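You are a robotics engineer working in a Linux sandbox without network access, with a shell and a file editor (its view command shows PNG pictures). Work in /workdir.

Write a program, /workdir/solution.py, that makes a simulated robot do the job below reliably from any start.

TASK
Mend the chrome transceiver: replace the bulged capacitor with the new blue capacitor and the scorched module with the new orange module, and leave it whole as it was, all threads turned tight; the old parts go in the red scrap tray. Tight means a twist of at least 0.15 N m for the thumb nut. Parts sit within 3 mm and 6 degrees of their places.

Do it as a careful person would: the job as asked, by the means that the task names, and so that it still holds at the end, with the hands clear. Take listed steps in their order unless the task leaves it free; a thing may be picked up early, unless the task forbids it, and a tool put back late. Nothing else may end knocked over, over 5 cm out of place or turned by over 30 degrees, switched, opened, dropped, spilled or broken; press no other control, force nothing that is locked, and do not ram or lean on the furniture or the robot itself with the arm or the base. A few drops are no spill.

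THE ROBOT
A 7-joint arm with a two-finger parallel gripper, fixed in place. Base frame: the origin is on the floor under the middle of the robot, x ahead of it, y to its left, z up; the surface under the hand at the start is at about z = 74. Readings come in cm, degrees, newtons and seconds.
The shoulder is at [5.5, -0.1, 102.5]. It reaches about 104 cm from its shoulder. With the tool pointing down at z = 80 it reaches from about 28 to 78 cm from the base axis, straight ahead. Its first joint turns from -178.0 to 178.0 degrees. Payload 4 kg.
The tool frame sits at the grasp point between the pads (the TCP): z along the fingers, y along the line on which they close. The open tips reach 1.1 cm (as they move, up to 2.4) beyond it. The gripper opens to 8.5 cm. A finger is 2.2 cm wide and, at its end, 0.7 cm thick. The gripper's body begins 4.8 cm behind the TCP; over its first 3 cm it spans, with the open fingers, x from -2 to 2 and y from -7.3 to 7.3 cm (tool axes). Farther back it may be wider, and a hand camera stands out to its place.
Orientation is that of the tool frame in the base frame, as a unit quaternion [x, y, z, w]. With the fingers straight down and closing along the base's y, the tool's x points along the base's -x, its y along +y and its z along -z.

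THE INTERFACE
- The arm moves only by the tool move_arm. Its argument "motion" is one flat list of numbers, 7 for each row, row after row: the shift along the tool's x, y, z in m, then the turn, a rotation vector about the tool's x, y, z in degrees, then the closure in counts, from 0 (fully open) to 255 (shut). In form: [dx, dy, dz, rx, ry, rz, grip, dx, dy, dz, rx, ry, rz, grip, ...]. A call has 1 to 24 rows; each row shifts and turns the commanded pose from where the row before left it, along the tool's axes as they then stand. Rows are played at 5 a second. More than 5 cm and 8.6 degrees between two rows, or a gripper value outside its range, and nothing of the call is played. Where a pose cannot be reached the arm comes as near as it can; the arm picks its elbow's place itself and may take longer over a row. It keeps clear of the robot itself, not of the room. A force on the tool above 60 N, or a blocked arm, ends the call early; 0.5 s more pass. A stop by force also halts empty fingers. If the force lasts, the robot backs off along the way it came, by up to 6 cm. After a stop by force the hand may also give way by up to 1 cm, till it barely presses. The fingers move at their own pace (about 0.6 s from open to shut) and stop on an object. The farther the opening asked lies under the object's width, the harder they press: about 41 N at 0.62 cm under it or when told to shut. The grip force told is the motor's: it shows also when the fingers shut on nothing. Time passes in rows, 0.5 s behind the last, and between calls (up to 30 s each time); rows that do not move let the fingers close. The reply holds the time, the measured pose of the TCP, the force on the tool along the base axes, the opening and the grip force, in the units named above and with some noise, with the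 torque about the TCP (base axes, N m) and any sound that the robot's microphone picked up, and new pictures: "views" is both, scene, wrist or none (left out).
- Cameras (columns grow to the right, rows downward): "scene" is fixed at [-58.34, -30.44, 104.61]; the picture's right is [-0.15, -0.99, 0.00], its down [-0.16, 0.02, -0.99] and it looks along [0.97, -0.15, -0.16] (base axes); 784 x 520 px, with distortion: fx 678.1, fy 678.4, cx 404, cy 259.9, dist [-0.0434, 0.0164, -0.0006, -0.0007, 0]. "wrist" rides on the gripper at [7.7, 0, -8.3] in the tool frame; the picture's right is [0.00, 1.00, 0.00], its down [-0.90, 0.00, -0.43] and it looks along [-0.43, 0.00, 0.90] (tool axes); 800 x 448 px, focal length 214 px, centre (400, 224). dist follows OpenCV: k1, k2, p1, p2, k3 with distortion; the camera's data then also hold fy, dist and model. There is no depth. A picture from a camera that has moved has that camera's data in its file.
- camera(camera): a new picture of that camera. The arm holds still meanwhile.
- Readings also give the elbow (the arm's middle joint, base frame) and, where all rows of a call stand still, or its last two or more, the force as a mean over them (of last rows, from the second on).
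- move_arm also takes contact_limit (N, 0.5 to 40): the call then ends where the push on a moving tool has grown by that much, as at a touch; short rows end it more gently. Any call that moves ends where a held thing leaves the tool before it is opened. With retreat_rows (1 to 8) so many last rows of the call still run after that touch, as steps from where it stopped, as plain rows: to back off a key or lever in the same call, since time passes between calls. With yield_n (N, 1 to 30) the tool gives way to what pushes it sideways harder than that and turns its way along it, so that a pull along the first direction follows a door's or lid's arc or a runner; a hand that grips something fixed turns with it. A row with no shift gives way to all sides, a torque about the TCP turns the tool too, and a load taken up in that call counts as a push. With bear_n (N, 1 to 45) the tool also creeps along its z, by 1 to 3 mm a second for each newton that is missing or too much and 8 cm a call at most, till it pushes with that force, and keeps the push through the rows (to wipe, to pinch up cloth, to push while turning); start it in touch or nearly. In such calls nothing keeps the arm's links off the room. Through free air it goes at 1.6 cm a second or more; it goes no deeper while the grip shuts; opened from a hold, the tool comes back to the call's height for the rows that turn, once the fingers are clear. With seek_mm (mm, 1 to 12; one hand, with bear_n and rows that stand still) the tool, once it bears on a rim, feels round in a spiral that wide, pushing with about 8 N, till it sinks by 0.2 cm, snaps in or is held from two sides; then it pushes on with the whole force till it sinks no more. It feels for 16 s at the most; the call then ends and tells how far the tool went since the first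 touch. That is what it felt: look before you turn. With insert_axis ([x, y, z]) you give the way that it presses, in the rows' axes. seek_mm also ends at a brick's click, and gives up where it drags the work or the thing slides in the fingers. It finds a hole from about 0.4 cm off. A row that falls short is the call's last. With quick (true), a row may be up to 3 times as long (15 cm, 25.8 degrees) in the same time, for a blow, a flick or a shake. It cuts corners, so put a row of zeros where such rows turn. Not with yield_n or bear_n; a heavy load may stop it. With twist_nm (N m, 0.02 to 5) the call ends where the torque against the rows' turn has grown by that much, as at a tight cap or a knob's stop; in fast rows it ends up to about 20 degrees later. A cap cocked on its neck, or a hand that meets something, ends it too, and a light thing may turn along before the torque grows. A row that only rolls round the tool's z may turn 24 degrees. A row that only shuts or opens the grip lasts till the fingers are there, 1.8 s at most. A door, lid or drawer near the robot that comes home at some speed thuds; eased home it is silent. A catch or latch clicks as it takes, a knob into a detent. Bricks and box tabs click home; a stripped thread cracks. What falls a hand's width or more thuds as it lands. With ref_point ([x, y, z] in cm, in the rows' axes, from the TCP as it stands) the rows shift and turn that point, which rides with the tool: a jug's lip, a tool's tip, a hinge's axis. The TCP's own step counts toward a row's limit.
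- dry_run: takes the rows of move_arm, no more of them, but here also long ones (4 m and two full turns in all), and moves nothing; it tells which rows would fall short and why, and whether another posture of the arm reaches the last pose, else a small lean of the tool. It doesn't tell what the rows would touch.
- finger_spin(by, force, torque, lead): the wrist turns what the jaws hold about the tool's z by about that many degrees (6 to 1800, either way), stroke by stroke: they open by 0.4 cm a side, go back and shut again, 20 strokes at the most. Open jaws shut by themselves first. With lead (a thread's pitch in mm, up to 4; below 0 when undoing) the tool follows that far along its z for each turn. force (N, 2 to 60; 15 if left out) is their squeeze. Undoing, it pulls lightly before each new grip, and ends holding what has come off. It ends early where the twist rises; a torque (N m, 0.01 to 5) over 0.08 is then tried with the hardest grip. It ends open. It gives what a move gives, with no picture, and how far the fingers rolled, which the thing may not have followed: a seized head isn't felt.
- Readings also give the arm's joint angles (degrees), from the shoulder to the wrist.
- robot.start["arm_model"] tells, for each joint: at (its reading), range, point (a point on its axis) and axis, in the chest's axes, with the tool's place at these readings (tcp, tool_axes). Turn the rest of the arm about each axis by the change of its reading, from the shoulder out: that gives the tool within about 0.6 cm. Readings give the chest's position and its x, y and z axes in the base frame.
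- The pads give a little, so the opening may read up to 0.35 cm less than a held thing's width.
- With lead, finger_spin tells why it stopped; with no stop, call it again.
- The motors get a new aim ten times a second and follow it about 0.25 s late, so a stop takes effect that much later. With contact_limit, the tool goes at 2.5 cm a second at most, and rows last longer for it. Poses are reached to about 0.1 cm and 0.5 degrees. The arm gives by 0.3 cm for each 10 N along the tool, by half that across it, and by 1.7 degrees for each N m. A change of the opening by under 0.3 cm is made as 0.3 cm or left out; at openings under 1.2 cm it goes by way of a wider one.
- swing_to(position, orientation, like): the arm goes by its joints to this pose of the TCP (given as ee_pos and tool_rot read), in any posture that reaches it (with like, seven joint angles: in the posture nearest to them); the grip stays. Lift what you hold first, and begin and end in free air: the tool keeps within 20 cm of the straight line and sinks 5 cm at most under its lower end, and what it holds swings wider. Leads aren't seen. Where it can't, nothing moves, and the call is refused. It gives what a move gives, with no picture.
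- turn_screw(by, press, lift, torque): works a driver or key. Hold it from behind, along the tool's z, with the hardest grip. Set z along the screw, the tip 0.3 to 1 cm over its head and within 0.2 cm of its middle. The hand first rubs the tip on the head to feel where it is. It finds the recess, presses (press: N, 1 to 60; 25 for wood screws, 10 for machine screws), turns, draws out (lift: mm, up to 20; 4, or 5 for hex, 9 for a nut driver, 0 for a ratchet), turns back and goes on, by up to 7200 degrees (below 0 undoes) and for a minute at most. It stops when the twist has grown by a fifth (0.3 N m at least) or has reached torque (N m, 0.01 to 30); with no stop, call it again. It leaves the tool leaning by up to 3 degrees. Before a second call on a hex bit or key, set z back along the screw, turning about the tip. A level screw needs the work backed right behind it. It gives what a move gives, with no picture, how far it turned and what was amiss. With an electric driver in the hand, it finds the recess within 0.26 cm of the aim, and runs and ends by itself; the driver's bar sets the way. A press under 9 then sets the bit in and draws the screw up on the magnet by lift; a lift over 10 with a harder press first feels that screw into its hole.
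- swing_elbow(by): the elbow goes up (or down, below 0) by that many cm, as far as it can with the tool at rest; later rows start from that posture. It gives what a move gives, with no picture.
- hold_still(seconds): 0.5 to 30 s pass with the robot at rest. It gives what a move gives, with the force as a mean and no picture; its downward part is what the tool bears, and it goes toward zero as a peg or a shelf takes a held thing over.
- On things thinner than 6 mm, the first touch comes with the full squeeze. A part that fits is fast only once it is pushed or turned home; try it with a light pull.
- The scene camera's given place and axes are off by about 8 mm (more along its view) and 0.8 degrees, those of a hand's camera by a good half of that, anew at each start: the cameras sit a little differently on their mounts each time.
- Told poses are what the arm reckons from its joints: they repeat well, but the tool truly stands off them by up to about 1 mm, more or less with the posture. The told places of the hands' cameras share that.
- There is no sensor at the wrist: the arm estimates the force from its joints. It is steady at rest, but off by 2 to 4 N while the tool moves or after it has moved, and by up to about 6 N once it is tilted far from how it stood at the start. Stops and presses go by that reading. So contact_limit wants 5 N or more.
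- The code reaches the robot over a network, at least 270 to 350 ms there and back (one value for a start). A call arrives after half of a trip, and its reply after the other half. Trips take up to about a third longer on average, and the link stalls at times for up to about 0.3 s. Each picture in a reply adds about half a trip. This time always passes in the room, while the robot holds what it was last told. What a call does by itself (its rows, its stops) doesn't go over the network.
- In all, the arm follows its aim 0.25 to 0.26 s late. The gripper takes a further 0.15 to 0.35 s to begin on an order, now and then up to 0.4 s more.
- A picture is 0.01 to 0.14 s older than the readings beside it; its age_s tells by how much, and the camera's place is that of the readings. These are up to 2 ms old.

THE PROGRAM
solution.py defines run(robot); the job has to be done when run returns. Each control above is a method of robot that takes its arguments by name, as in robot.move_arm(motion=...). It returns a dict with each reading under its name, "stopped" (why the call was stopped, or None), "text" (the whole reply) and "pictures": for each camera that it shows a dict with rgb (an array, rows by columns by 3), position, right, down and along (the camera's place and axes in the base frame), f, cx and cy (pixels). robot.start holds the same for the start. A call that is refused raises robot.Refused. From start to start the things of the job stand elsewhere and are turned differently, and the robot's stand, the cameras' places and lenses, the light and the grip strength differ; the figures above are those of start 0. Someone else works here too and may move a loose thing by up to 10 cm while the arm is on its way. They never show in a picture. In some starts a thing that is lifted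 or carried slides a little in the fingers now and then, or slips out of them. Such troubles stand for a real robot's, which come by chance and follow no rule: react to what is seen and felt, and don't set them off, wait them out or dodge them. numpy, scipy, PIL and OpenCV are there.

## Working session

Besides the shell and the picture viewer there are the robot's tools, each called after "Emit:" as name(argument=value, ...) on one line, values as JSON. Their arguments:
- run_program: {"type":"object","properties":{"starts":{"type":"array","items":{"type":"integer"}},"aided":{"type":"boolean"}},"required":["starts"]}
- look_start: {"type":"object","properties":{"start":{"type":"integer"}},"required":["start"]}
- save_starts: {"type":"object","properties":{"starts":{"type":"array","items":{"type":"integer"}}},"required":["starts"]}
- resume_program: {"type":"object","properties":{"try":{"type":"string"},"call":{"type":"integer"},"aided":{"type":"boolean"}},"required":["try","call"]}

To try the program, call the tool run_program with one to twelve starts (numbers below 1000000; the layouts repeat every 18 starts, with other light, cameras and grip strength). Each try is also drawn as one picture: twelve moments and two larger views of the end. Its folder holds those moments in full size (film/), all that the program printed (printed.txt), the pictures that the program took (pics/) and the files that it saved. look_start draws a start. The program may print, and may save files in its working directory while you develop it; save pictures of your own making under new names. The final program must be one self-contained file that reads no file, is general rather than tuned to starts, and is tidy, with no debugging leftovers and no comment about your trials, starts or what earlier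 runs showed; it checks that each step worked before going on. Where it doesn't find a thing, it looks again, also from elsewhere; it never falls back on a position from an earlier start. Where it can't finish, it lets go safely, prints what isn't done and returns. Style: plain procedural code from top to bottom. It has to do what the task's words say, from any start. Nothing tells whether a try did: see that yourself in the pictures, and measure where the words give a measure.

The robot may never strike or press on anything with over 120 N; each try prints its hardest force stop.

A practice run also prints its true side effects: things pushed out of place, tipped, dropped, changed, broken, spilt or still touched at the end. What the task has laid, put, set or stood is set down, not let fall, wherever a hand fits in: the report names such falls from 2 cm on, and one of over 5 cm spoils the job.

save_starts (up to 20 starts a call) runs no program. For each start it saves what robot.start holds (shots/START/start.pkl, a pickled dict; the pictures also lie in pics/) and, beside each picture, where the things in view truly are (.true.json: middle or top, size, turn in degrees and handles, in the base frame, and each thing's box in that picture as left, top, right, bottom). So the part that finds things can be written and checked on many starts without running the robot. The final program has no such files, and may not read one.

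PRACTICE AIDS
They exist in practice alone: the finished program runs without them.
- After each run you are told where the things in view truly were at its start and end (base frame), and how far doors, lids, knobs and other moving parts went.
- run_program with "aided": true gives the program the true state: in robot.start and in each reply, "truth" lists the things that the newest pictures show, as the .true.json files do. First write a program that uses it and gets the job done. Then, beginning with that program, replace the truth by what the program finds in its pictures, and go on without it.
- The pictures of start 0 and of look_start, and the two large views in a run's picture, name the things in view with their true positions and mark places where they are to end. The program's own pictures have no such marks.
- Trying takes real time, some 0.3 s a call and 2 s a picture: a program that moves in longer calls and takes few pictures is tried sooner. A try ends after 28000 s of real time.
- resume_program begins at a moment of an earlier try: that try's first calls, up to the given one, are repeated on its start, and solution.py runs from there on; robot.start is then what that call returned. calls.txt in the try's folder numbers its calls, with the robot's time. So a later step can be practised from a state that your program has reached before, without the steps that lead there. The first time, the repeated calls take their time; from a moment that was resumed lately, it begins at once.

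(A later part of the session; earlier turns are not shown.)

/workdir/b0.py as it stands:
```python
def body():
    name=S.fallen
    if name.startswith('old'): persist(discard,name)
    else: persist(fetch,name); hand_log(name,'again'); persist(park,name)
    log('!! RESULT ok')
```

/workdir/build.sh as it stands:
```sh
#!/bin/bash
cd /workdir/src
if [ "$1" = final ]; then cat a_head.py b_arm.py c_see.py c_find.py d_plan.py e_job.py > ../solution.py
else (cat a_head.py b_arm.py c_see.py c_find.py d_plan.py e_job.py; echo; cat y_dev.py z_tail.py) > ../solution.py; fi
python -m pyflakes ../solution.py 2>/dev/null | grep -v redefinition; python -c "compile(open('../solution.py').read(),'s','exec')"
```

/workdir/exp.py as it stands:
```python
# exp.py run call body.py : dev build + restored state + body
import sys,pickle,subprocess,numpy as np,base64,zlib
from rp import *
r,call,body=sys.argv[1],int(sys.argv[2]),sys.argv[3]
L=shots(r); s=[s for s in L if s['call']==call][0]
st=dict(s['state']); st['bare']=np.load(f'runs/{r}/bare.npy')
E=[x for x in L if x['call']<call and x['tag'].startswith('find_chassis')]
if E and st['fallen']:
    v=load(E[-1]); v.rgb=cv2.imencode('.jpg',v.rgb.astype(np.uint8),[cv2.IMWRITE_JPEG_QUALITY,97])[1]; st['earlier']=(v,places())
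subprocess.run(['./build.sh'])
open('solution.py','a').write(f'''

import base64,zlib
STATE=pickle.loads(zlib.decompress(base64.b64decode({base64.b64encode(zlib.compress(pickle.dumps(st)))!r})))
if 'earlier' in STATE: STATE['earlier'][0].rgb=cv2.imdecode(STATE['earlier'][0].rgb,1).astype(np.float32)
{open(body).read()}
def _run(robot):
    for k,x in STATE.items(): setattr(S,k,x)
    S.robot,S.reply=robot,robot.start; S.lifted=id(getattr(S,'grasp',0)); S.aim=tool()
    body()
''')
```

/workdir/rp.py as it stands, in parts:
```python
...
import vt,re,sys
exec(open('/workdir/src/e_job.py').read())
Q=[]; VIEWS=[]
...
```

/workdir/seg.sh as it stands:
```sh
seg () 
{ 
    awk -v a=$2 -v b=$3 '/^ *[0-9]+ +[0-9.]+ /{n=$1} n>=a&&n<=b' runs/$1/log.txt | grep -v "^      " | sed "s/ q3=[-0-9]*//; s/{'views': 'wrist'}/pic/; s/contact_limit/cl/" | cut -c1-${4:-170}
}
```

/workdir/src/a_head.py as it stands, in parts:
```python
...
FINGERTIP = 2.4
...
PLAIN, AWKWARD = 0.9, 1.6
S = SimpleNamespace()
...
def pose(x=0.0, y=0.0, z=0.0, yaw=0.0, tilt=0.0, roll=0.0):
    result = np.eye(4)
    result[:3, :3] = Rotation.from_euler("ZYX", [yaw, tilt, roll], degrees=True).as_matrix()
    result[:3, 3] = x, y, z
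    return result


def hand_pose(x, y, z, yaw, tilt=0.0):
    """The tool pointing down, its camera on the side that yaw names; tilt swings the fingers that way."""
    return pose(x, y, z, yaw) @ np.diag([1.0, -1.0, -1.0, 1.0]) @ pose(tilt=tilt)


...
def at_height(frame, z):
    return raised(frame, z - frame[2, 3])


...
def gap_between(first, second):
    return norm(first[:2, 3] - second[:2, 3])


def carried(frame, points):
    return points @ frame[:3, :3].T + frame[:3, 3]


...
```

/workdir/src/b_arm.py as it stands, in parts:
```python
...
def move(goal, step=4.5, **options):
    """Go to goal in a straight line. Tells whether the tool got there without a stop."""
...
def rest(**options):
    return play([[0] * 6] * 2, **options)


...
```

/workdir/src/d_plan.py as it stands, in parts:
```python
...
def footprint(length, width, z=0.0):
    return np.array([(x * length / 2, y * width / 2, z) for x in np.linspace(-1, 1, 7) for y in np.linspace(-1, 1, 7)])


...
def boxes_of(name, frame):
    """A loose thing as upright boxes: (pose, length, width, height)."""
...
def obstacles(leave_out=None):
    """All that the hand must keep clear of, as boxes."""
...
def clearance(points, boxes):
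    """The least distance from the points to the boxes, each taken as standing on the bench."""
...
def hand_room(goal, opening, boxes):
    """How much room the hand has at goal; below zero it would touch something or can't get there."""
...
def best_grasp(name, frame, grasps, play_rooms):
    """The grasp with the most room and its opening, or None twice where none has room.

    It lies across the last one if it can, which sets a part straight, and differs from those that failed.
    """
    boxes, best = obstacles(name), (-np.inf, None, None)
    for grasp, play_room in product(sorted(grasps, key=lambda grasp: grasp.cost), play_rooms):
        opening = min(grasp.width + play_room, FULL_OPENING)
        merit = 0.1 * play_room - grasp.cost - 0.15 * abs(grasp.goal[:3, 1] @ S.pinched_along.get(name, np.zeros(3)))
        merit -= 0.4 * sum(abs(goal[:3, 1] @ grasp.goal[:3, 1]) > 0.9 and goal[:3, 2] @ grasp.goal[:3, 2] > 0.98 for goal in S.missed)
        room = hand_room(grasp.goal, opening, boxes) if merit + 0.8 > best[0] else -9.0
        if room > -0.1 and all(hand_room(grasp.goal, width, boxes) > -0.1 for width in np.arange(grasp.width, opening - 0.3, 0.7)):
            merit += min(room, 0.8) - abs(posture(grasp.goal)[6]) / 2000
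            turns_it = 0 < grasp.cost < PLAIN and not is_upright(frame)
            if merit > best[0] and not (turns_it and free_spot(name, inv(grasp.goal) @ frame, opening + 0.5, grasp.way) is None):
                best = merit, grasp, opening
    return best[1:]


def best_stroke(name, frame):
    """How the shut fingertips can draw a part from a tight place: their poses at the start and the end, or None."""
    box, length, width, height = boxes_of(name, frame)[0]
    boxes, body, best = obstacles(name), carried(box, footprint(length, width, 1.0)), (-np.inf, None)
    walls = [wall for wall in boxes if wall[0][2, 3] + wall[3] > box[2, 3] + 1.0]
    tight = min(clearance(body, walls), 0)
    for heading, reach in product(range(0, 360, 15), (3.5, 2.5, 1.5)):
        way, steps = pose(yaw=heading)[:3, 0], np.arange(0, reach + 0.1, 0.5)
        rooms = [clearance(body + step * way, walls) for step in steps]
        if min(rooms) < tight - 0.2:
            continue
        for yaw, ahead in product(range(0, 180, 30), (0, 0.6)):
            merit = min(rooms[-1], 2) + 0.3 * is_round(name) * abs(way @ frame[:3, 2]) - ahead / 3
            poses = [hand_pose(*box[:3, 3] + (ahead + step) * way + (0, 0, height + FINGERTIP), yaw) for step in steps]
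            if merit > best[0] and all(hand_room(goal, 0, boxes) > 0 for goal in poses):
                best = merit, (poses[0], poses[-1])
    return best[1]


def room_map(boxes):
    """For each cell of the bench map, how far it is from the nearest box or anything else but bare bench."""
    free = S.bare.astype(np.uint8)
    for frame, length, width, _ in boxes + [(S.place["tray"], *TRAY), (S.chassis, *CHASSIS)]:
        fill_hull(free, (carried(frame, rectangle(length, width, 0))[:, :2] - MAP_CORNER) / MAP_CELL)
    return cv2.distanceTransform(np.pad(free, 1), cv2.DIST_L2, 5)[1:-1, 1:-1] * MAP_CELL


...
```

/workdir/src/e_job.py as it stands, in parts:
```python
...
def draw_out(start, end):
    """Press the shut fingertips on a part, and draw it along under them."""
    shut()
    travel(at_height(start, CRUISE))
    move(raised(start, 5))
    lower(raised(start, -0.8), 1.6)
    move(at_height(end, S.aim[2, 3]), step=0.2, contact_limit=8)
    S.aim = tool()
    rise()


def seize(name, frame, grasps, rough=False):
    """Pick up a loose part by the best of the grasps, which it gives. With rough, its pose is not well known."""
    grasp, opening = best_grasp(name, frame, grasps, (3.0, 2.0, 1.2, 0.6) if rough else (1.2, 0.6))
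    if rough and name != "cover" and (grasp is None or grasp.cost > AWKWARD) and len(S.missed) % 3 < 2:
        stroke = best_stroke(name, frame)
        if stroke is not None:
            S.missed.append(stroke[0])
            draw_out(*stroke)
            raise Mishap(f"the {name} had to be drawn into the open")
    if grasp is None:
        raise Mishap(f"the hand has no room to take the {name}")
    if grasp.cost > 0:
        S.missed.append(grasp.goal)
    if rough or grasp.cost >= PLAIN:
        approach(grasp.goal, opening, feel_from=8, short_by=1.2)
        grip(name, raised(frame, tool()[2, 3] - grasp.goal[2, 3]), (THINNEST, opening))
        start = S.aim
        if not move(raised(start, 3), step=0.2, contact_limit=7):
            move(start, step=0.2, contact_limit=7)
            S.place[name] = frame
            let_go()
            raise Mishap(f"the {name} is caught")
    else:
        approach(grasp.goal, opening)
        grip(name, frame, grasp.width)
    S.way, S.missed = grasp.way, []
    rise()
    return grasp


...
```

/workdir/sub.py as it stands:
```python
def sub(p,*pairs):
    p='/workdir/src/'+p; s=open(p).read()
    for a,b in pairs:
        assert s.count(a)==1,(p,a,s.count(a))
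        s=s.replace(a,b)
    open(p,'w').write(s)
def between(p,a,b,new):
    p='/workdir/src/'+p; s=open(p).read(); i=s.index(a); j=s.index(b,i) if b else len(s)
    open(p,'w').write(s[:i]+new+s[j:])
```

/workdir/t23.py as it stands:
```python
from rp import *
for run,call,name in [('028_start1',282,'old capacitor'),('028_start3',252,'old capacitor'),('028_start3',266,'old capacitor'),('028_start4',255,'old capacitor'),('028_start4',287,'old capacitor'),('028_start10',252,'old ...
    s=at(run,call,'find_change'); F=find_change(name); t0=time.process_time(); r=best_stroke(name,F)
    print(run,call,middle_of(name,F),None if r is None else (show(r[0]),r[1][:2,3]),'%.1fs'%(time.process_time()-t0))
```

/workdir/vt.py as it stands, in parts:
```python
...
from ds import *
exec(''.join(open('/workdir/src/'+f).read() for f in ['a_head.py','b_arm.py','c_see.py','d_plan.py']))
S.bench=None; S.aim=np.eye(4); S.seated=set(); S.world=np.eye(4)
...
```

```bash
cd /workdir && . seg.sh; seg 031_start1 0 120 140 | grep -v "^>>" | grep -vE "pic *$|swing"
```

```text
   locate-in old capacitor 8.45 1.09 75.90 yaw 104.6 err -0.13 -0.12 -0.00 dyaw 0.6 tilt 90/90
   3 1121.3 move_   0.02  -6.83  92.91 y  90 l  6 w0.00 F[0 0 1]  
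   5 1127.6 move_   8.11   2.38  84.20 y  -0 l  0 w0.00 F[-2 -1  1]  
   6 1133.2 move_   8.11   2.39  79.45 y  -0 l  0 w0.00 F[-1  0  1] {'cl': 6} 
   7 1134.8 move_   8.03   2.46  79.33 y  -0 l  0 w0.00 F[-3  1  1] {'cl': 6} STOP
   8 1137.1 move_   6.84   3.08  79.26 y  -0 l  0 w0.00 F[-1  0  1] {'cl': 8} 
   9 1138.7 move_   6.85   3.15  89.14 y  -0 l  0 w0.00 F[-1  0  1]  
!! seize the old capacitor had to be drawn into the open
!! recover the old capacitor had to be drawn into the open
   locate-in old capacitor 8.48 1.08 75.90 yaw 105.0 err -0.10 -0.13 -0.00 dyaw 0.9 tilt 90/90
  12 1165.9 move_   0.05  -6.84  92.93 y  90 l  6 w0.00 F[-1  0  1]  
  14 1172.2 move_   8.16   2.33  84.13 y   0 l  0 w0.00 F[ 0  0 -1]  
  15 1177.8 move_   8.14   2.38  79.47 y   0 l  0 w0.00 F[-2  0  3] {'cl': 6} 
  16 1179.2 move_   8.10   2.48  79.39 y   0 l  0 w0.00 F[-2 -2  1] {'cl': 6} STOP
  17 1181.6 move_   6.83   3.11  79.41 y   0 l  0 w0.00 F[-1 -1  0] {'cl': 8} 
  18 1183.1 move_   6.83   3.06  89.05 y   0 l  0 w0.00 F[-1 -1  0]  
!! seize the old capacitor had to be drawn into the open
!! recover the old capacitor had to be drawn into the open
   locate-in old capacitor 8.52 1.10 75.90 yaw 105.4 err -0.07 -0.11 -0.00 dyaw 1.4 tilt 90/90
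   locate old capacitor -20.71 -14.07 74.90 yaw -94.4 moved 32.0 no truth
   locate tray 18.64 1.03 74.00 yaw 167.2 moved 0.0 err -0.13 0.00 -0.00 dyaw 0.2 tilt 0/0
   chassis 0.02 -0.04 74.00 yaw -0.1 moved 0.03 err -0.16 -0.01 -0.00 dyaw -0.1 tilt 0/0
   locate old capacitor -20.71 -14.08 74.90 yaw -94.3 moved 0.0 no truth
  57 1262.3 move_ -15.23 -19.59  89.02 y  90 l  6 w2.99 F[-1 -1  1]  
  59 1265.9 move_ -20.53 -12.09  84.91 y  86 l 15 w2.99 F[-2 -1  0]  
  60 1270.3 move_ -20.57 -12.15  78.21 y  86 l 15 w2.99 F[-1 -1  2] {'cl': 6} STOP
  61 1271.3 move_ -20.55 -12.20  78.73 y  86 l 15 w2.99 F[-2 -1  0]  
  62 1272.8 move_ -20.53 -12.16  78.23 y  86 l 15 w2.99 F[-1 -1  2] {'cl': 6} STOP
!! seize the fingers came down on something
!! take_up the fingers came down on something
!! discard the fingers came down on something
  63 1274.3 move_ -20.59 -12.20  89.08 y  86 l 15 w2.99 F[0 0 1]  
   locate tray 18.61 1.04 74.00 yaw 167.2 moved 0.0 err -0.16 0.01 -0.00 dyaw 0.2 tilt 0/0
   chassis 0.02 -0.06 74.00 yaw -0.1 moved 0.02 err -0.16 -0.03 -0.00 dyaw -0.1 tilt 0/0
   locate old capacitor -20.71 -14.07 74.90 yaw -94.9 moved 0.0 no truth
  74 1296.5 move_ -15.19 -19.59  89.03 y  90 l  6 w2.99 F[-2 -1  0]  
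  76 1301.0 move_ -20.47 -11.53  84.89 y  85 l 30 w2.99 F[-2 -1  0]  
  77 1305.6 move_ -20.51 -11.57  78.24 y  85 l 30 w2.99 F[-1 -2  1] {'cl': 6} STOP
  78 1306.5 move_ -20.50 -11.56  78.70 y  85 l 30 w2.99 F[-2  0  1]  
  79 1308.1 move_ -20.51 -11.53  78.26 y  85 l 30 w2.99 F[-1 -1  1] {'cl': 6} STOP
!! seize the fingers came down on something
!! take_up the fingers came down on something
!! discard the fingers came down on something
  80 1309.6 move_ -20.45 -11.55  89.02 y  85 l 30 w2.99 F[-1 -1  0]  
   locate tray 18.62 1.04 74.00 yaw 167.1 moved 0.0 no truth
   chassis 0.02 -0.03 74.00 yaw -0.1 moved 0.03 no truth
   locate old capacitor -29.06 -13.34 74.90 yaw -95.2 moved 8.4 no truth
  91 1331.6 move_ -23.95 -18.76  88.98 y  90 l  6 w3.28 F[-1  0  1]  
  93 1339.2 move_ -28.34 -12.00  84.91 y 174 l 15 w3.28 F[-1 -2  0]  
  94 1343.9 move_ -28.41 -12.00  76.80 y 175 l 15 w3.28 F[ 0 -1  1] {'cl': 6} 
  95 1345.3 move_ -28.43 -12.03  76.79 y 175 l 15 w2.19 F[ 0 -1  1]  
  96 1349.1 move_ -28.38 -11.99  79.80 y 175 l 15 w2.19 F[ 0  0 -1] {'cl': 7} 
  97 1350.5 move_ -28.35 -12.08  88.96 y 175 l 15 w2.19 F[-1 -1  0]  
  99 1355.9 move_  19.28   0.45  80.79 y 102 l 15 w2.19 F[ 0  0 -1]  
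 100 1359.1 move_  19.21   0.46  78.99 y 102 l 15 w2.19 F[-1 -2  1] {'cl': 6} STOP
 101 1360.0 move_  19.23   0.46  79.52 y 102 l 15 w2.19 F[-1 -1  0]  
 102 1362.0 move_  19.22   0.45  78.99 y 102 l 15 w2.16 F[0 0 1] {'cl': 6} STOP
   set_down old capacitor 1.75
!! discard something is in the way of the old capacitor
 103 1363.4 move_  19.21   0.34  88.97 y 102 l 15 w2.16 F[-1  0  0]  
   inhand lifted old capacitor [ 6.8  -5.38 11.86] tilt 90/90 dyaw -13.9 w 2.16
   locate tray 18.63 1.03 74.00 yaw 167.2 moved 0.0 err -0.14 0.00 -0.00 dyaw 0.2 tilt 0/0
 110 1381.5 move_  16.71   1.45  80.76 y 162 l 15 w2.16 F[ 0 -2  0]  
 111 1386.5 move_  16.73   1.48  77.38 y 162 l 15 w2.16 F[ 0 -1  0] {'cl': 6} STOP
   set_down old capacitor 0.14
 112 1387.8 move_  16.64   1.42  77.35 y 162 l 15 w3.16 F[-1  0  0]  
 113 1389.3 move_  16.65   1.41  89.00 y 162 l 15 w3.16 F[-1 -1  0]  
   locate tray 18.65 1.04 74.00 yaw 167.3 moved 0.0 err -0.12 0.01 -0.00 dyaw 0.2 tilt 0/0
!! RESULT ok
```

View /workdir/runs/031_start1/film.png

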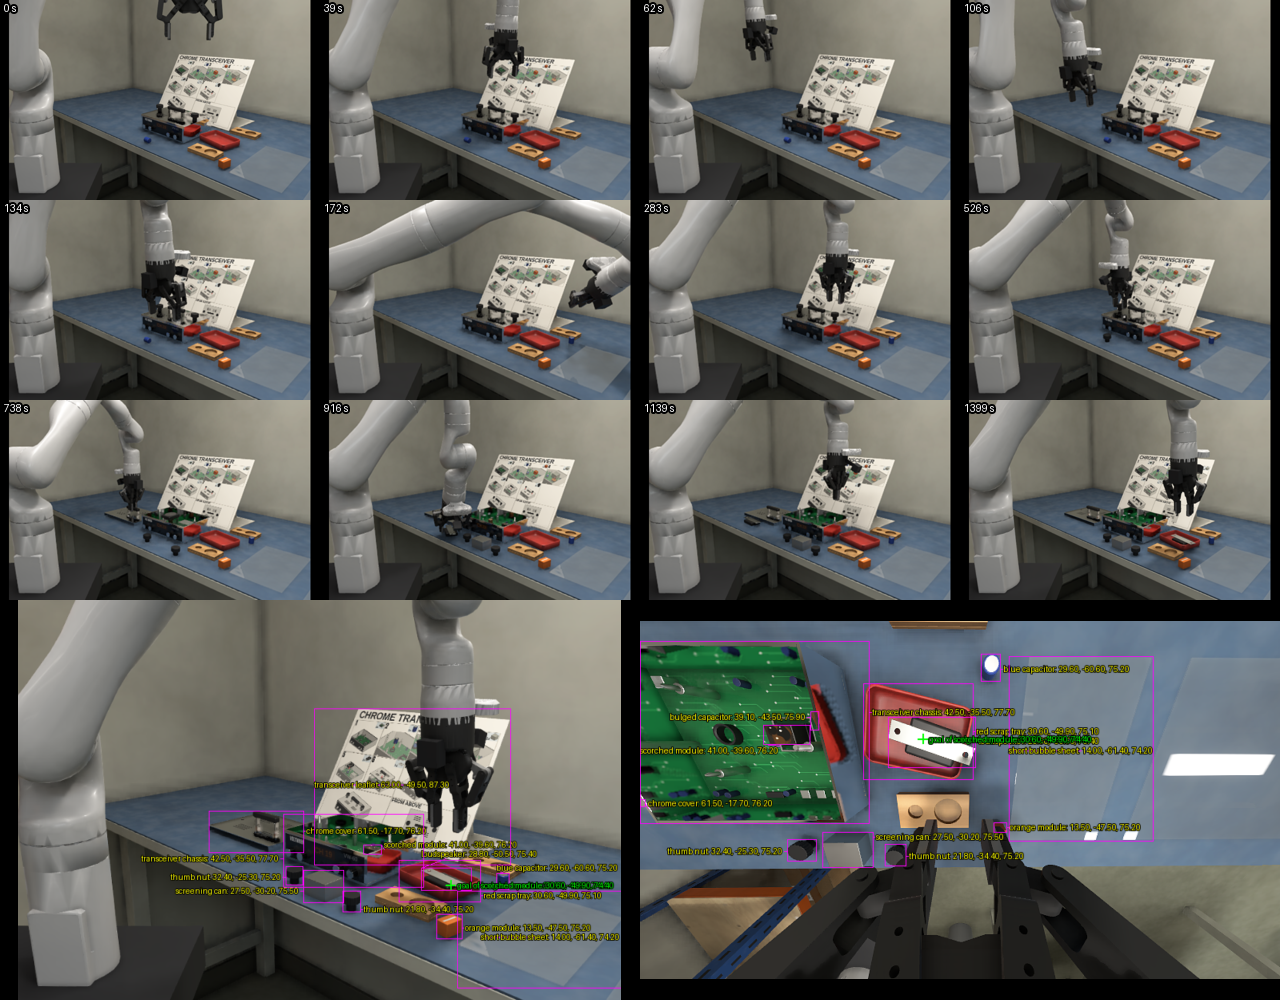

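```bash
cd /workdir && python - <<'E'
from sub import *
sub('e_job.py',('''    move(at_height(end, S.aim[2, 3]), step=0.2, contact_limit=8)
''','''    rest(bear_n=5)
    move(at_height(end, S.aim[2, 3]), step=0.3, bear_n=5)
'''))
sub('d_plan.py',('all(hand_room(goal, 0, boxes) > 0 for goal in poses)','all(hand_room(goal, 0, boxes) > 0.2 for goal in poses)'))
E
python exp.py 028_start10 255 b0.py
```

```text
(no output)
```

Emit:
resume_program(try="028_start10", call=255, aided=true)

```text
start 10: the program ran to its end; ended at 1400 s after 129 calls; force stops 0; side effects: none; picture: runs/032_start10/film.png
truly, at the start (base frame, cm): chrome cover middle [46.5, -39.5, 81.0], turned -135.0 degrees; blue capacitor middle [15.5, -47.0, 74.9], turned 148.0 degrees; orange module middle [31.8, -48.4, 75.2], turned 90.0 degrees; thumb nut middle [52.7, -33.2, 81.4], turned -135.0 degrees; thumb nut middle [40.3, -45.7, 81.4], turned -135.0 degrees; red scrap tray top [34.5, -57.8, 74.4], turned -135.0 degrees; transceiver chassis middle [46.1, -39.0, 77.7], turned -135.0 degrees; red scrap tray middle [34.5, -57.8, 75.1], turned -135.0 degrees; short bubble sheet middle [17.5, -64.9, 74.2], its own corners [[14.0, -51.5, 74.2], [4.1, -61.4, 74.2], [21.1, -78.4, 74.2], [31.0, -68.5, 74.2]], 100% lying open; transceiver leaflet middle [70.5, -55.1, 87.3], turned -133.0 degrees
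truly, at the end (base frame, cm): loudspeaker middle [45.3, -19.7, 74.8], turned -45.0 degrees; chrome cover middle [65.8, -20.4, 76.2], turned -135.0 degrees; blue capacitor middle [52.4, -12.4, 75.2], turned 81.0 degrees; orange module middle [31.8, -48.4, 75.2], turned 90.0 degrees; screening can middle [33.8, -30.9, 75.5], turned -135.0 degrees; thumb nut middle [38.8, -26.1, 75.2], turned -46.0 degrees; thumb nut middle [28.1, -36.7, 75.2], turned -93.0 degrees; bulged capacitor middle [43.8, -49.1, 75.9], turned -141.0 degrees; scorched module middle [44.4, -43.1, 76.2], turned -135.0 degrees; red scrap tray top [34.5, -57.8, 74.4], turned -135.0 degrees; transceiver chassis middle [46.0, -38.9, 77.7], turned -135.0 degrees; red scrap tray middle [34.5, -57.8, 75.1], turned -135.0 degrees; transceiver leaflet middle [70.5, -55.1, 87.3], turned -133.0 degrees; short bubble sheet middle [17.5, -64.9, 74.2], its own corners [[14.0, -51.5, 74.2], [4.1, -61.4, 74.2], [21.1, -78.4, 74.2], [31.0, -68.5, 74.2]], 100% lying open
the fingers came down on something: trying again
the fingers came down on something: trying again
the old capacitor had to be drawn into the open: trying again
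the old capacitor had to be drawn into the open: trying again
the old capacitor is caught: trying again
the old capacitor had to be drawn into the open: trying again
the old capacitor had to be drawn into the open: trying again
the hand has no room to take the old capacitor: trying again
the hand has no room to take the old capacitor: trying again
the hand has no room to take the old capacitor: trying again
Traceback (most recent call last):
  File "solution.py", line 1659, in run
    try: _run(Spy(robot))
         ~~~~^^^^^^^^^^^^
  File "solution.py", line 1676, in _run
    body()
    ~~~~^^
  File "solution.py", line 1669, in body
    if name.startswith('old'): persist(discard,name)
                               ~~~~~~~^^^^^^^^^^^^^^
  File "solution.py", line 1379, in persist
    raise Stuck("a step failed again and again: " + " ".join([step.__name__, *arguments]))
<run_path>.Stuck: a step failed again and again: discard old capacitor

sim 1399.2 real 320 cpu 127
```

```bash
cd /workdir && . seg.sh; seg 032_start10 0 120 170 | grep -v "^>>" | grep -vE "pic *$|swing"
```

```text
   locate-in old capacitor 7.76 5.26 75.90 yaw 15.1 err 0.15 -0.09 0.00 dyaw -0.3 tilt 90/90
   3 1029.7 move_   0.01  -6.87  92.96 y  90 l  6 w3.67 F[-1  0 -1]  
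   5 1036.6 move_   9.09   5.64  86.00 y   0 l  0 w3.67 F[ 0  0 -2]  
   6 1039.7 move_   9.09   5.67  82.30 y   0 l  0 w3.67 F[ 0 -1  1] {'cl': 6} STOP
   7 1041.5 move_   9.13   5.64  82.75 y   0 l  0 w3.67 F[-2 -1 -2]  
   8 1043.0 move_   9.08   5.57  82.31 y   0 l  0 w3.67 F[-1 -1  1] {'cl': 6} STOP
!! seize the fingers came down on something
!! recover the fingers came down on something
   9 1044.3 move_   9.03   5.56  89.02 y   0 l  0 w3.67 F[ 0 -1  0]  
   locate-in old capacitor 7.76 5.36 75.90 yaw 15.1 err 0.15 0.01 0.00 dyaw -0.3 tilt 90/90
  36 1106.6 move_ -20.49 -11.21  88.98 y  90 l  6 w3.67 F[-1  0  0]  
  38 1114.3 move_   8.42   5.78  85.97 y 180 l 15 w3.67 F[0 1 1]  
  39 1117.4 move_   8.43   5.73  82.49 y 180 l 15 w3.67 F[ 0 -1  0] {'cl': 6} STOP
  40 1118.5 move_   8.54   5.71  82.89 y 180 l 15 w3.67 F[ 1  0 -1]  
  41 1120.1 move_   8.49   5.78  82.50 y 180 l 15 w3.67 F[ 0 -2  1] {'cl': 6} STOP
!! seize the fingers came down on something
!! recover the fingers came down on something
  42 1121.4 move_   8.48   5.68  88.95 y 180 l 15 w3.67 F[ 0  1 -1]  
   locate-in old capacitor 7.76 5.36 75.90 yaw 15.1 err 0.15 0.01 0.00 dyaw -0.3 tilt 90/90
  45 1145.4 move_   0.04  -6.77  92.95 y  90 l  6 w0.00 F[-1 -1 -1]  
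  47 1149.3 move_   8.57   5.41  84.13 y  90 l  0 w0.00 F[-1 -1 -1]  
  48 1155.0 move_   8.57   5.43  79.42 y  90 l  0 w0.00 F[0 0 1] {'cl': 6} 
  49 1156.8 move_   8.58   5.41  79.19 y  90 l  0 w0.00 F[-2 -2  0] {'cl': 6} STOP
  50 1158.1 move_   8.58   5.43  79.18 y  90 l  0 w0.00 F[-2 -4  6] {'bear_n': 5} 
  51 1161.3 move_   5.79   4.12  77.44 y  90 l  1 w0.00 F[2 7 0] {'bear_n': 5} 
  52 1162.7 move_   5.57   3.76  88.69 y  90 l  0 w0.00 F[-1  0  0]  
!! seize the old capacitor had to be drawn into the open
!! recover the old capacitor had to be drawn into the open
   locate-in old capacitor 7.66 5.36 75.90 yaw 9.1 err 0.08 0.02 0.00 dyaw -6.3 tilt 90/90
  55 1178.4 move_   0.02  -6.82  92.89 y  90 l  6 w0.00 F[-1  1  0]  
  57 1182.3 move_   8.45   5.33  84.24 y  90 l  0 w0.00 F[-1 -1 -1]  
  58 1187.9 move_   8.44   5.27  79.36 y  90 l  0 w0.00 F[-1 -1  0] {'cl': 6} 
  59 1189.7 move_   8.45   5.30  79.18 y  90 l  0 w0.00 F[-1 -1  0] {'cl': 6} STOP
  60 1191.0 move_   8.46   5.29  79.17 y  90 l  0 w0.00 F[-1 -3  6] {'bear_n': 5} 
  61 1194.2 move_   5.76   4.01  77.61 y  90 l  1 w0.00 F[ 2  9 -1] {'bear_n': 5} 
  62 1196.3 move_   5.47   3.66  88.62 y  90 l  0 w0.00 F[-3  0  0]  
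!! seize the old capacitor had to be drawn into the open
!! recover the old capacitor had to be drawn into the open
   locate-in old capacitor 7.86 4.86 75.90 yaw 27.1 err 0.15 -0.08 -0.00 dyaw 12.7 tilt 90/90
  65 1211.5 move_   0.03  -6.79  92.97 y  90 l  6 w6.26 F[-1 -1  0]  
  67 1214.3 move_   9.04   4.91  86.59 y  87 l 15 w6.26 F[-3 -1  2]  
  68 1219.1 move_   9.05   4.95  78.38 y  87 l 15 w6.26 F[-2  0  0] {'cl': 6} 
  69 1225.0 move_   9.55   4.97  78.59 y  87 l 15 w2.03 F[ 2 -1  2]  
  70 1226.7 move_   9.55   4.96  78.59 y  87 l 16 w1.99 F[-2 -1  0] {'cl': 7} STOP
  71 1227.7 move_   9.57   4.96  78.60 y  87 l 16 w1.99 F[-2 -2  2] {'cl': 7} 
  72 1229.1 move_   9.52   4.94  78.47 y  87 l 15 w3.04 F[-1  1  1]  
  73 1230.6 move_   9.60   4.81  88.89 y  87 l 15 w3.04 F[-1  0 -1]  
!! seize the old capacitor is caught
!! recover the old capacitor is caught
   locate-in old capacitor 7.94 5.18 75.90 yaw 17.6 err 0.10 0.10 0.00 dyaw 14.2 tilt 90/90
 106 1309.8 move_ -20.73 -14.61  88.98 y  90 l  6 w0.00 F[-1 -1  0]  
 108 1314.6 move_   8.66   5.35  84.21 y   0 l  0 w0.00 F[-1 -1  0]  
 109 1320.3 move_   8.70   5.30  79.44 y   0 l  0 w0.00 F[0 0 0] {'cl': 6} 
 110 1321.9 move_   8.68   5.30  79.18 y   0 l  0 w0.00 F[-1  0  0] {'cl': 6} STOP
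 111 1323.2 move_   8.69   5.32  79.17 y   0 l  0 w0.00 F[-1 -2  6] {'bear_n': 5} 
 112 1325.8 move_   6.52   4.02  78.64 y   0 l  0 w0.00 F[0 1 1] {'bear_n': 5} 
 113 1328.0 move_   6.60   4.03  88.91 y   0 l  0 w0.00 F[ 0 -1  0]  
!! seize the old capacitor had to be drawn into the open
!! recover the old capacitor had to be drawn into the open
   locate-in old capacitor 8.72 3.88 75.90 yaw 86.5 err 0.18 -0.05 0.00 dyaw 0.1 tilt 90/90
 116 1348.8 move_  -0.03  -6.77  92.94 y  90 l  6 w0.00 F[-3  0 -1]  
 118 1352.6 move_   8.52   4.71  84.27 y  90 l  0 w0.00 F[-2  0  0]  
 119 1358.2 move_   8.54   4.75  79.40 y  90 l  0 w0.00 F[-1 -1  0] {'cl': 6} 
 120 1359.9 move_   8.55   4.70  79.16 y  90 l  0 w0.00 F[-2 -1  1] {'cl': 6} STOP
```

```bash
cd /workdir && python - <<'E'
from sub import *
between('d_plan.py','def best_stroke','def room_map','''def best_stroke(name, frame):
    """How the shut fingertips can draw a part from a tight place: their poses at the start and the end, or None."""
    box, length, width, height = boxes_of(name, frame)[0]
    boxes, body, best = obstacles(name), carried(box, footprint(length, width, 1.0)), (-np.inf, None)
    walls = [wall for wall in boxes if wall[0][2, 3] + wall[3] > box[2, 3] + 1.0 and clearance(body, [wall]) < 5]
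    for heading, reach in product(range(0, 360, 15), (3.5, 2.5, 1.5)):
        way, steps = pose(yaw=heading)[:3, 0], np.arange(0, reach + 0.1, 0.5)
        rooms = np.array([[clearance(body + step * way, [wall]) for wall in walls] + [2] for step in steps])
        if (rooms < np.minimum(rooms[0], 0.15) - 0.02).any():
            continue
        for yaw, ahead in product(range(0, 180, 30), (0, 0.4, 0.8)):
            merit = rooms[-1].min() - ahead / 3 - sum(gap_between(goal, pose(*box[:3, 3] + reach * way)) < 1 for goal in S.missed)
            spots = [box[:3, 3] + (ahead + step) * way for step in steps]
            poses = [hand_pose(x, y, z + height + FINGERTIP, yaw) for x, y, z in spots]
            if merit > best[0] and all(hand_room(goal, 0, boxes) > 0.2 for goal in poses):
                best = merit, (poses[0], poses[-1])
    return best[1]


''')
sub('e_job.py',('''    if rough and name != "cover" and (grasp is None or grasp.cost > AWKWARD) and len(S.missed) % 3 < 2:
''','''    tight = grasp is None or grasp.cost > AWKWARD or hand_room(grasp.goal, opening, obstacles(name)) < 0.25
    if rough and tight and name != "cover" and len(S.missed) % 3 < 2:
'''),('S.missed.append(stroke[0])','S.missed.append(stroke[1])'))
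E
python t23.py; python exp.py 028_start10 255 b0.py
```

```text
028_start1 282 [ 8.97  6.12 75.9 ] None 0.2s
028_start3 252 [-8.62  2.18 75.9 ] ('-8.05 2.74 79.20 yaw -90.00', array([-6.99,  3.8 ])) 0.6s
028_start3 266 [-8.91  1.89 75.9 ] None 1.6s
028_start4 255 [-0.52  5.1  75.9 ] ('-0.52 5.10 79.20 yaw -180.00', array([-1.42,  1.72])) 0.3s
028_start4 287 [-2.81  6.66 75.9 ] None 0.3s
028_start10 252 [ 9.06  5.71 75.9 ] ('8.71 5.51 79.20 yaw -180.00', array([5.68, 3.76])) 0.9s
028_start2 583 [-7.71 -4.42 75.9 ] ('-7.71 -4.42 79.20 yaw -30.00', array([-6.46, -2.26])) 0.4s
028_start13 552 [ 8.76 -2.11 76.35] ('8.36 -2.11 80.10 yaw -90.00', array([ 4.86, -2.11])) 0.2s
```

Emit:
resume_program(try="028_start10", call=255, aided=true)

```text
start 10: the program ran to its end; ended at 1534 s after 191 calls; force stops 0; side effects: none; picture: runs/033_start10/film.png
truly, at the start (base frame, cm): chrome cover middle [46.5, -39.5, 81.0], turned -135.0 degrees; blue capacitor middle [15.5, -47.0, 74.9], turned 148.0 degrees; orange module middle [31.8, -48.4, 75.2], turned 90.0 degrees; thumb nut middle [52.7, -33.2, 81.4], turned -135.0 degrees; thumb nut middle [40.3, -45.7, 81.4], turned -135.0 degrees; red scrap tray top [34.5, -57.8, 74.4], turned -135.0 degrees; transceiver chassis middle [46.1, -39.0, 77.7], turned -135.0 degrees; red scrap tray middle [34.5, -57.8, 75.1], turned -135.0 degrees; short bubble sheet middle [17.5, -64.9, 74.2], its own corners [[14.0, -51.5, 74.2], [4.1, -61.4, 74.2], [21.1, -78.4, 74.2], [31.0, -68.5, 74.2]], 100% lying open; transceiver leaflet middle [70.5, -55.1, 87.3], turned -133.0 degrees
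truly, at the end (base frame, cm): loudspeaker middle [45.3, -19.7, 74.8], turned -45.0 degrees; chrome cover middle [65.8, -20.4, 76.2], turned -135.0 degrees; blue capacitor middle [52.4, -12.4, 75.2], turned 81.0 degrees; orange module middle [31.8, -48.4, 75.2], turned 90.0 degrees; screening can middle [33.8, -30.9, 75.5], turned -135.0 degrees; thumb nut middle [38.8, -26.1, 75.2], turned -46.0 degrees; thumb nut middle [28.1, -36.7, 75.2], turned -93.0 degrees; bulged capacitor middle [44.7, -50.5, 75.9], turned -134.0 degrees; scorched module middle [44.5, -42.9, 76.2], turned -134.0 degrees; red scrap tray top [34.5, -57.8, 74.4], turned -135.0 degrees; transceiver chassis middle [46.0, -38.8, 77.7], turned -134.0 degrees; red scrap tray middle [34.5, -57.8, 75.1], turned -135.0 degrees; transceiver leaflet middle [70.5, -55.1, 87.3], turned -133.0 degrees; short bubble sheet middle [17.5, -64.9, 74.2], its own corners [[14.0, -51.5, 74.2], [4.1, -61.4, 74.2], [21.1, -78.4, 74.2], [31.0, -68.5, 74.2]], 100% lying open
the old capacitor had to be drawn into the open: trying again
the old capacitor is caught: trying again
the fingers came down on something: trying again
the fingers came down on something: trying again
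the old capacitor is caught: trying again
the old capacitor is caught: trying again
the old capacitor is caught: trying again
the old capacitor is caught: trying again
the old capacitor is caught: trying again
the old capacitor is caught: trying again
Traceback (most recent call last):
  File "solution.py", line 1660, in run
    try: _run(Spy(robot))
         ~~~~^^^^^^^^^^^^
  File "solution.py", line 1677, in _run
    body()
    ~~~~^^
  File "solution.py", line 1670, in body
    if name.startswith('old'): persist(discard,name)
                               ~~~~~~~^^^^^^^^^^^^^^
  File "solution.py", line 1380, in persist
    raise Stuck("a step failed again and again: " + " ".join([step.__name__, *arguments]))
<run_path>.Stuck: a step failed again and again: discard old capacitor

sim 1533.7 real 365 cpu 108
```

```bash
cd /workdir && . seg.sh; seg 033_start10 0 120 120 | grep -v "^>>" | grep -E "locate|bear|STOP|!! [sR]"
```

```text
   locate-in old capacitor 7.76 5.36 75.90 yaw 15.1 err 0.15 0.01 0.00 dyaw -0.3 tilt 90/90
   7 1041.1 move_   8.72   5.51  79.17 y  -0 l  0 w0.00 F[ 0 -2  1] {'cl': 6} STOP
   8 1042.3 move_   8.73   5.53  79.17 y  -0 l  0 w0.00 F[ 0 -4  5] {'bear_n': 5} 
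   9 1045.5 move_   5.71   3.72  77.77 y  -0 l  0 w0.00 F[ 0  1 -1] {'bear_n': 5} 
!! seize the old capacitor had to be drawn into the open
   locate-in old capacitor 7.86 5.36 75.90 yaw 9.1 err 0.07 -0.06 0.00 dyaw 8.7 tilt 90/90
  42 1133.5 move_   9.65   4.62  78.43 y  97 l 15 w2.17 F[-1  2 -1] {'cl': 7} STOP
!! seize the old capacitor is caught
   locate-in old capacitor 7.76 5.66 75.90 yaw 0.1 err 0.13 0.03 0.00 dyaw -0.3 tilt 90/90
  51 1157.9 move_   8.50   5.64  82.49 y-180 l 15 w3.81 F[-1  1  2] {'cl': 6} STOP
  53 1160.4 move_   8.49   5.68  82.48 y-180 l 15 w3.81 F[-1  1  0] {'cl': 6} STOP
!! seize the fingers came down on something
   locate-in old capacitor 7.75 5.77 75.90 yaw -2.4 err 0.12 0.09 0.00 dyaw -2.8 tilt 90/90
  60 1189.6 move_  10.07   5.71  82.30 y  -2 l  0 w3.81 F[ 0 -1  1] {'cl': 6} STOP
  62 1192.9 move_  10.08   5.70  82.28 y  -2 l  0 w3.81 F[0 0 1] {'cl': 6} STOP
!! seize the fingers came down on something
   locate-in old capacitor 7.73 5.74 75.90 yaw -4.2 err 0.10 0.01 0.00 dyaw -4.5 tilt 90/90
  71 1228.0 move_   9.68   4.62  78.49 y  98 l 30 w2.24 F[-3  1  0] {'cl': 7} STOP
!! seize the old capacitor is caught
   locate-in old capacitor 8.83 4.31 75.90 yaw 90.0 err 0.28 -0.11 -0.00 dyaw -0.3 tilt 90/90
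 114 1328.6 move_   9.47   4.07  78.15 y  90 l 15 w2.03 F[-3  0  0] {'cl': 7} STOP
!! seize the old capacitor is caught
   locate-in old capacitor 7.96 5.96 75.90 yaw -5.9 err 0.18 0.05 -0.00 dyaw -6.3 tilt 90/90
```

```bash
cd /workdir && python - <<'E'
from sub import *
sub('d_plan.py',('carried(box, footprint(length, width, 1.0)), (-np.inf, None)','carried(box, footprint(length - 1.2, width - 1.2, 1.0)), (-np.inf, None)'),
('for wall in walls] + [2] for step in steps])','for wall in walls] + [2.5] for step in steps])'),
('(rooms < np.minimum(rooms[0], 0.15) - 0.02).any()','(rooms < np.minimum(rooms[0], 0.7) - 0.1).any()'),
('boxes, body, best = obstacles(name), carried','boxes, core, best = obstacles(name), carried'),
('clearance(body, [wall]) < 5]','clearance(core, [wall]) < 6]'),('clearance(body + step * way, [wall])','clearance(core + step * way, [wall])'),
('np.arange(grasp.width, opening - 0.3, 0.7)','np.arange(grasp.width, opening, 0.3)'),
('product(range(0, 180, 30), (0, 0.4, 0.8)):','product(range(0, 180, 30), (0, 0.4, 0.8), (0, 0.5, -0.5)):'),
('for yaw, ahead in product','for yaw, ahead, aside in product'),
('rooms[-1].min() - ahead / 3 - sum','rooms[-1].min() - (ahead + abs(aside)) / 3 - sum'),
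('spots = [box[:3, 3] + (ahead + step) * way for step in steps]','spots = [box[:3, 3] + carried(pose(yaw=heading), np.array([ahead + step, aside, 0])) for step in steps]'))
E
python t23.py; python exp.py 028_start10 255 b0.py
```

```text
028_start1 282 [ 8.97  6.12 75.9 ] ('8.47 5.32 79.20 yaw -90.00', array([8.47, 2.82])) 0.4s
028_start3 252 [-8.62  2.18 75.9 ] ('-7.72 2.45 79.20 yaw -120.00', array([-4.34,  1.55])) 1.3s
028_start3 266 [-8.91  1.89 75.9 ] None 2.6s
028_start4 255 [-0.52  5.1  75.9 ] ('-0.52 5.10 79.20 yaw -180.00', array([-1.42,  1.72])) 0.8s
028_start4 287 [-2.81  6.66 75.9 ] None 0.0s
028_start10 252 [ 9.06  5.71 75.9 ] ('8.47 5.45 79.20 yaw -90.00', array([7.83, 3.04])) 0.5s
028_start2 583 [-7.71 -4.42 75.9 ] ('-7.71 -4.42 79.20 yaw -30.00', array([-6.46, -2.26])) 0.6s
028_start13 552 [ 8.76 -2.11 76.35] ('8.36 -2.11 80.10 yaw -90.00', array([ 4.86, -2.11])) 0.4s
```

Emit:
resume_program(try="028_start10", call=255, aided=true)

```text
start 10: the program ran to its end; ended at 1546 s after 182 calls; force stops 0; side effects: none; picture: runs/034_start10/film.png
truly, at the start (base frame, cm): chrome cover middle [46.5, -39.5, 81.0], turned -135.0 degrees; blue capacitor middle [15.5, -47.0, 74.9], turned 148.0 degrees; orange module middle [31.8, -48.4, 75.2], turned 90.0 degrees; thumb nut middle [52.7, -33.2, 81.4], turned -135.0 degrees; thumb nut middle [40.3, -45.7, 81.4], turned -135.0 degrees; red scrap tray top [34.5, -57.8, 74.4], turned -135.0 degrees; transceiver chassis middle [46.1, -39.0, 77.7], turned -135.0 degrees; red scrap tray middle [34.5, -57.8, 75.1], turned -135.0 degrees; short bubble sheet middle [17.5, -64.9, 74.2], its own corners [[14.0, -51.5, 74.2], [4.1, -61.4, 74.2], [21.1, -78.4, 74.2], [31.0, -68.5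, 74.2]], 100% lying open; transceiver leaflet middle [70.5, -55.1, 87.3], turned -133.0 degrees
truly, at the end (base frame, cm): loudspeaker middle [45.3, -19.7, 74.8], turned -45.0 degrees; chrome cover middle [65.8, -20.4, 76.2], turned -135.0 degrees; blue capacitor middle [52.4, -12.4, 75.2], turned 81.0 degrees; orange module middle [31.8, -48.4, 75.2], turned 90.0 degrees; screening can middle [33.8, -30.9, 75.5], turned -135.0 degrees; thumb nut middle [38.8, -26.1, 75.2], turned -46.0 degrees; thumb nut middle [28.1, -36.7, 75.2], turned -93.0 degrees; bulged capacitor middle [44.0, -48.4, 75.9], turned -126.0 degrees; scorched module middle [44.6, -43.1, 76.2], turned -135.0 degrees; red scrap tray top [34.5, -57.8, 74.4], turned -135.0 degrees; transceiver chassis middle [46.1, -39.0, 77.7], turned -135.0 degrees; red scrap tray middle [34.5, -57.8, 75.1], turned -135.0 degrees; transceiver leaflet middle [70.5, -55.1, 87.3], turned -133.0 degrees; short bubble sheet middle [17.5, -64.9, 74.2], its own corners [[14.0, -51.5, 74.2], [4.1, -61.4, 74.2], [21.1, -78.4, 74.2], [31.0, -68.5, 74.2]], 100% lying open
the old capacitor had to be drawn into the open: trying again
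the old capacitor is caught: trying again
the old capacitor had to be drawn into the open: trying again
the old capacitor is caught: trying again
the old capacitor is caught: trying again
the old capacitor had to be drawn into the open: trying again
the old capacitor had to be drawn into the open: trying again
the old capacitor is caught: trying again
the old capacitor had to be drawn into the open: trying again
the old capacitor had to be drawn into the open: trying again
Traceback (most recent call last):
  File "solution.py", line 1660, in run
    try: _run(Spy(robot))
         ~~~~^^^^^^^^^^^^
  File "solution.py", line 1677, in _run
    body()
    ~~~~^^
  File "solution.py", line 1670, in body
    if name.startswith('old'): persist(discard,name)
                               ~~~~~~~^^^^^^^^^^^^^^
  File "solution.py", line 1380, in persist
    raise Stuck("a step failed again and again: " + " ".join([step.__name__, *arguments]))
<run_path>.Stuck: a step failed again and again: discard old capacitor

sim 1545.7 real 412 cpu 141
```

```bash
cd /workdir && . seg.sh; seg 034_start10 0 220 120 | grep -v "^>>" | grep -E "locate|bear|STOP|!! [sR]"
```

```text
   locate-in old capacitor 7.76 5.36 75.90 yaw 15.1 err 0.15 0.01 0.00 dyaw -0.3 tilt 90/90
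   7 1039.4 move_   8.47   5.47  79.17 y  90 l  0 w0.00 F[ 0 -1  1] {'cl': 6} STOP
   8 1040.6 move_   8.46   5.48  79.16 y  90 l  0 w0.00 F[-1 -3  6] {'bear_n': 5} 
   9 1043.3 move_   7.83   3.05  78.33 y  90 l  0 w0.00 F[-1  0 -2] {'bear_n': 5} 
!! seize the old capacitor had to be drawn into the open
   locate-in old capacitor 7.86 4.86 75.90 yaw 27.1 err 0.15 -0.08 -0.00 dyaw 7.7 tilt 90/90
  38 1116.8 move_   9.51   4.93  78.64 y  87 l 15 w1.96 F[-1 -1  0] {'cl': 7} STOP
!! seize the old capacitor is caught
   locate-in old capacitor 7.86 5.26 75.90 yaw 9.1 err 0.07 -0.01 0.00 dyaw 7.7 tilt 90/90
  48 1150.7 move_   8.72   5.45  79.20 y   0 l  0 w0.00 F[-2  0  1] {'cl': 6} STOP
  49 1152.0 move_   8.72   5.46  79.20 y   0 l  0 w0.00 F[-2 -2  5] {'bear_n': 5} 
  50 1153.8 move_   8.66   4.14  79.16 y  -0 l  1 w0.00 F[-1  0  4] {'bear_n': 5} 
!! seize the old capacitor had to be drawn into the open
   locate-in old capacitor 7.96 5.66 75.90 yaw -5.9 err 0.25 0.10 -0.00 dyaw -7.3 tilt 90/90
  59 1189.6 move_   9.54   5.03  78.40 y  97 l 15 w2.27 F[ 1 -1  0] {'cl': 7} STOP
!! seize the old capacitor is caught
   locate-in old capacitor 7.96 5.66 75.90 yaw -5.9 err 0.18 0.03 -0.00 dyaw -7.3 tilt 90/90
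  70 1224.9 move_   9.52   5.04  78.46 y  97 l 15 w2.27 F[0 0 0] {'cl': 7} STOP
!! seize the old capacitor is caught
   locate-in old capacitor 7.86 5.26 75.90 yaw 9.1 err 0.14 -0.08 0.00 dyaw 7.7 tilt 90/90
 110 1319.0 move_   8.71   5.62  79.15 y   0 l  0 w0.00 F[-1  0  2] {'cl': 6} STOP
 111 1320.2 move_   8.72   5.64  79.15 y   0 l  0 w0.00 F[-1 -1  4] {'bear_n': 5} 
 112 1322.1 move_   8.38   4.47  79.46 y   0 l  1 w0.00 F[0 3 8] {'bear_n': 5} 
!! seize the old capacitor had to be drawn into the open
   locate-in old capacitor 7.96 4.97 75.90 yaw 12.1 err 0.44 -0.09 0.00 dyaw 9.7 tilt 90/90
 120 1357.9 move_   8.81   5.39  79.16 y  -0 l  0 w0.00 F[-1  0  0] {'cl': 6} STOP
 121 1359.1 move_   8.82   5.43  79.16 y  -0 l  0 w0.00 F[-2 -1  5] {'bear_n': 5} 
 122 1360.9 move_   8.44   4.34  79.43 y   0 l  1 w0.00 F[0 3 9] {'bear_n': 5} 
!! seize the old capacitor had to be drawn into the open
   locate-in old capacitor 8.17 5.12 75.90 yaw -5.2 err 0.46 0.15 -0.00 dyaw -5.6 tilt 90/90
 131 1400.2 move_   9.59   4.37  78.44 y  98 l 30 w2.31 F[-3  2  1] {'cl': 7} STOP
!! seize the old capacitor is caught
   locate-in old capacitor 7.93 4.64 75.90 yaw 17.0 err 0.17 0.05 0.00 dyaw 15.7 tilt 90/90
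 141 1437.9 move_   8.65   5.27  79.18 y  -0 l  0 w0.00 F[-1 -1  0] {'cl': 6} STOP
 142 1439.2 move_   8.65   5.27  79.17 y  -0 l  0 w0.00 F[-1 -3  6] {'bear_n': 5} 
 143 1441.8 move_   6.50   4.04  78.71 y  -0 l  0 w0.00 F[-1  0 -1] {'bear_n': 5} 
!! seize the old capacitor had to be drawn into the open
   locate-in old capacitor 8.65 3.46 75.90 yaw 92.5 err 0.25 -0.03 0.00 dyaw 1.2 tilt 90/90
 179 1540.3 move_   8.21   5.08  79.17 y 120 l  0 w0.00 F[-1 -1  1] {'cl': 6} STOP
 180 1541.5 move_   8.22   5.09  79.17 y 120 l  0 w0.00 F[-1 -3  5] {'bear_n': 5} 
 181 1544.1 move_   6.93   2.92  78.79 y 120 l  0 w0.00 F[-2  0 -1] {'bear_n': 5} 
!! seize the old capacitor had to be drawn into the open
```

```bash
cd /workdir && python - <<'E'
from sub import *
sub('d_plan.py',('np.arange(grasp.width, opening, 0.3)','np.arange(grasp.width - 1, opening, 0.3)'))
E
python exp.py 028_start3 255 b0.py
```

```text
(no output)
```

Emit:
resume_program(try="028_start3", call=255, aided=true)

```text
start 3: the program ran to its end; ended at 1165 s after 57 calls; force stops 0; side effects: none; picture: runs/035_start3/film.png
truly, at the start (base frame, cm): chrome cover middle [43.0, -50.1, 81.0], turned -135.0 degrees; blue capacitor middle [55.6, -37.7, 74.9], turned -105.0 degrees; orange module middle [18.8, -52.2, 75.2], turned -111.0 degrees; thumb nut middle [49.2, -43.9, 81.4], turned -135.0 degrees; thumb nut middle [36.8, -56.3, 81.4], turned -135.0 degrees
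truly, at the end (base frame, cm): loudspeaker middle [41.7, -30.2, 74.8], turned 135.0 degrees; chrome cover middle [64.4, -28.9, 76.2], turned 135.0 degrees; blue capacitor middle [27.4, -45.9, 75.2], turned -143.0 degrees; orange module middle [18.8, -52.2, 75.2], turned -111.0 degrees; screening can middle [32.4, -39.4, 75.5], turned -136.0 degrees; thumb nut middle [59.3, -42.3, 75.2], turned 14.0 degrees; thumb nut middle [54.3, -37.4, 75.2], turned -24.0 degrees; bulged capacitor middle [29.9, -69.7, 75.3], turned -138.0 degrees; scorched module middle [41.0, -53.8, 76.2], turned -135.0 degrees; red scrap tray top [31.0, -68.5, 74.4], turned -135.0 degrees; red scrap tray middle [31.0, -68.5, 75.1], turned -135.0 degrees; short bubble sheet middle [14.0, -75.5, 74.2], its own corners [[10.5, -62.1, 74.2], [0.6, -72.0, 74.2], [17.5, -89.0, 74.2], [27.4, -79.1, 74.2]], 100% lying open; transceiver chassis middle [42.5, -49.6, 77.7], turned -135.0 degrees; transceiver leaflet middle [57.1, -73.0, 87.3], turned -131.0 degrees
the old capacitor had to be drawn into the open: trying again
sim 1164.7 real 92 cpu 21
```

```bash
cd /workdir && . seg.sh; seg 035_start3 0 220 120 | grep -v "^>>" | grep -E "locate|bear|STOP|!! [sR]"; python exp.py 028_start4 258 b0.py
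```

```text
   locate-in old capacitor -8.42 3.63 75.90 yaw 42.9 err 0.13 0.07 -0.00 dyaw 1.6 tilt 90/90
   7 1050.7 move_  -7.44   4.64  79.11 y  30 l  0 w0.00 F[-1  1  2] {'cl': 6} STOP
   8 1052.0 move_  -7.40   4.57  79.12 y  30 l  0 w0.00 F[-1  1  3] {'bear_n': 5} 
   9 1055.3 move_  -4.94   2.09  78.65 y  30 l  0 w0.00 F[1 1 0] {'bear_n': 5} 
!! seize the old capacitor had to be drawn into the open
   locate-in old capacitor -7.26 2.38 75.90 yaw 42.0 err 0.09 0.00 0.00 dyaw 0.8 tilt 90/90
  38 1125.2 move_  -6.24   3.27  78.33 y  57 l  0 w4.44 F[0 0 0] {'cl': 6} STOP
  40 1128.1 move_  -6.25   3.24  78.32 y  57 l  0 w4.44 F[0 2 1] {'cl': 6} STOP
   locate tray 21.49 4.47 74.00 yaw -0.1 moved 0.0 err 0.06 -0.12 0.00 dyaw -0.3 tilt 0/0
  51 1155.2 move_  22.44   4.21  77.91 y  87 l 12 w1.56 F[0 2 1] {'cl': 6} STOP
   locate tray 21.48 4.46 74.00 yaw -0.0 moved 0.0 err 0.05 -0.13 0.00 dyaw -0.2 tilt 0/0
!! RESULT ok
```

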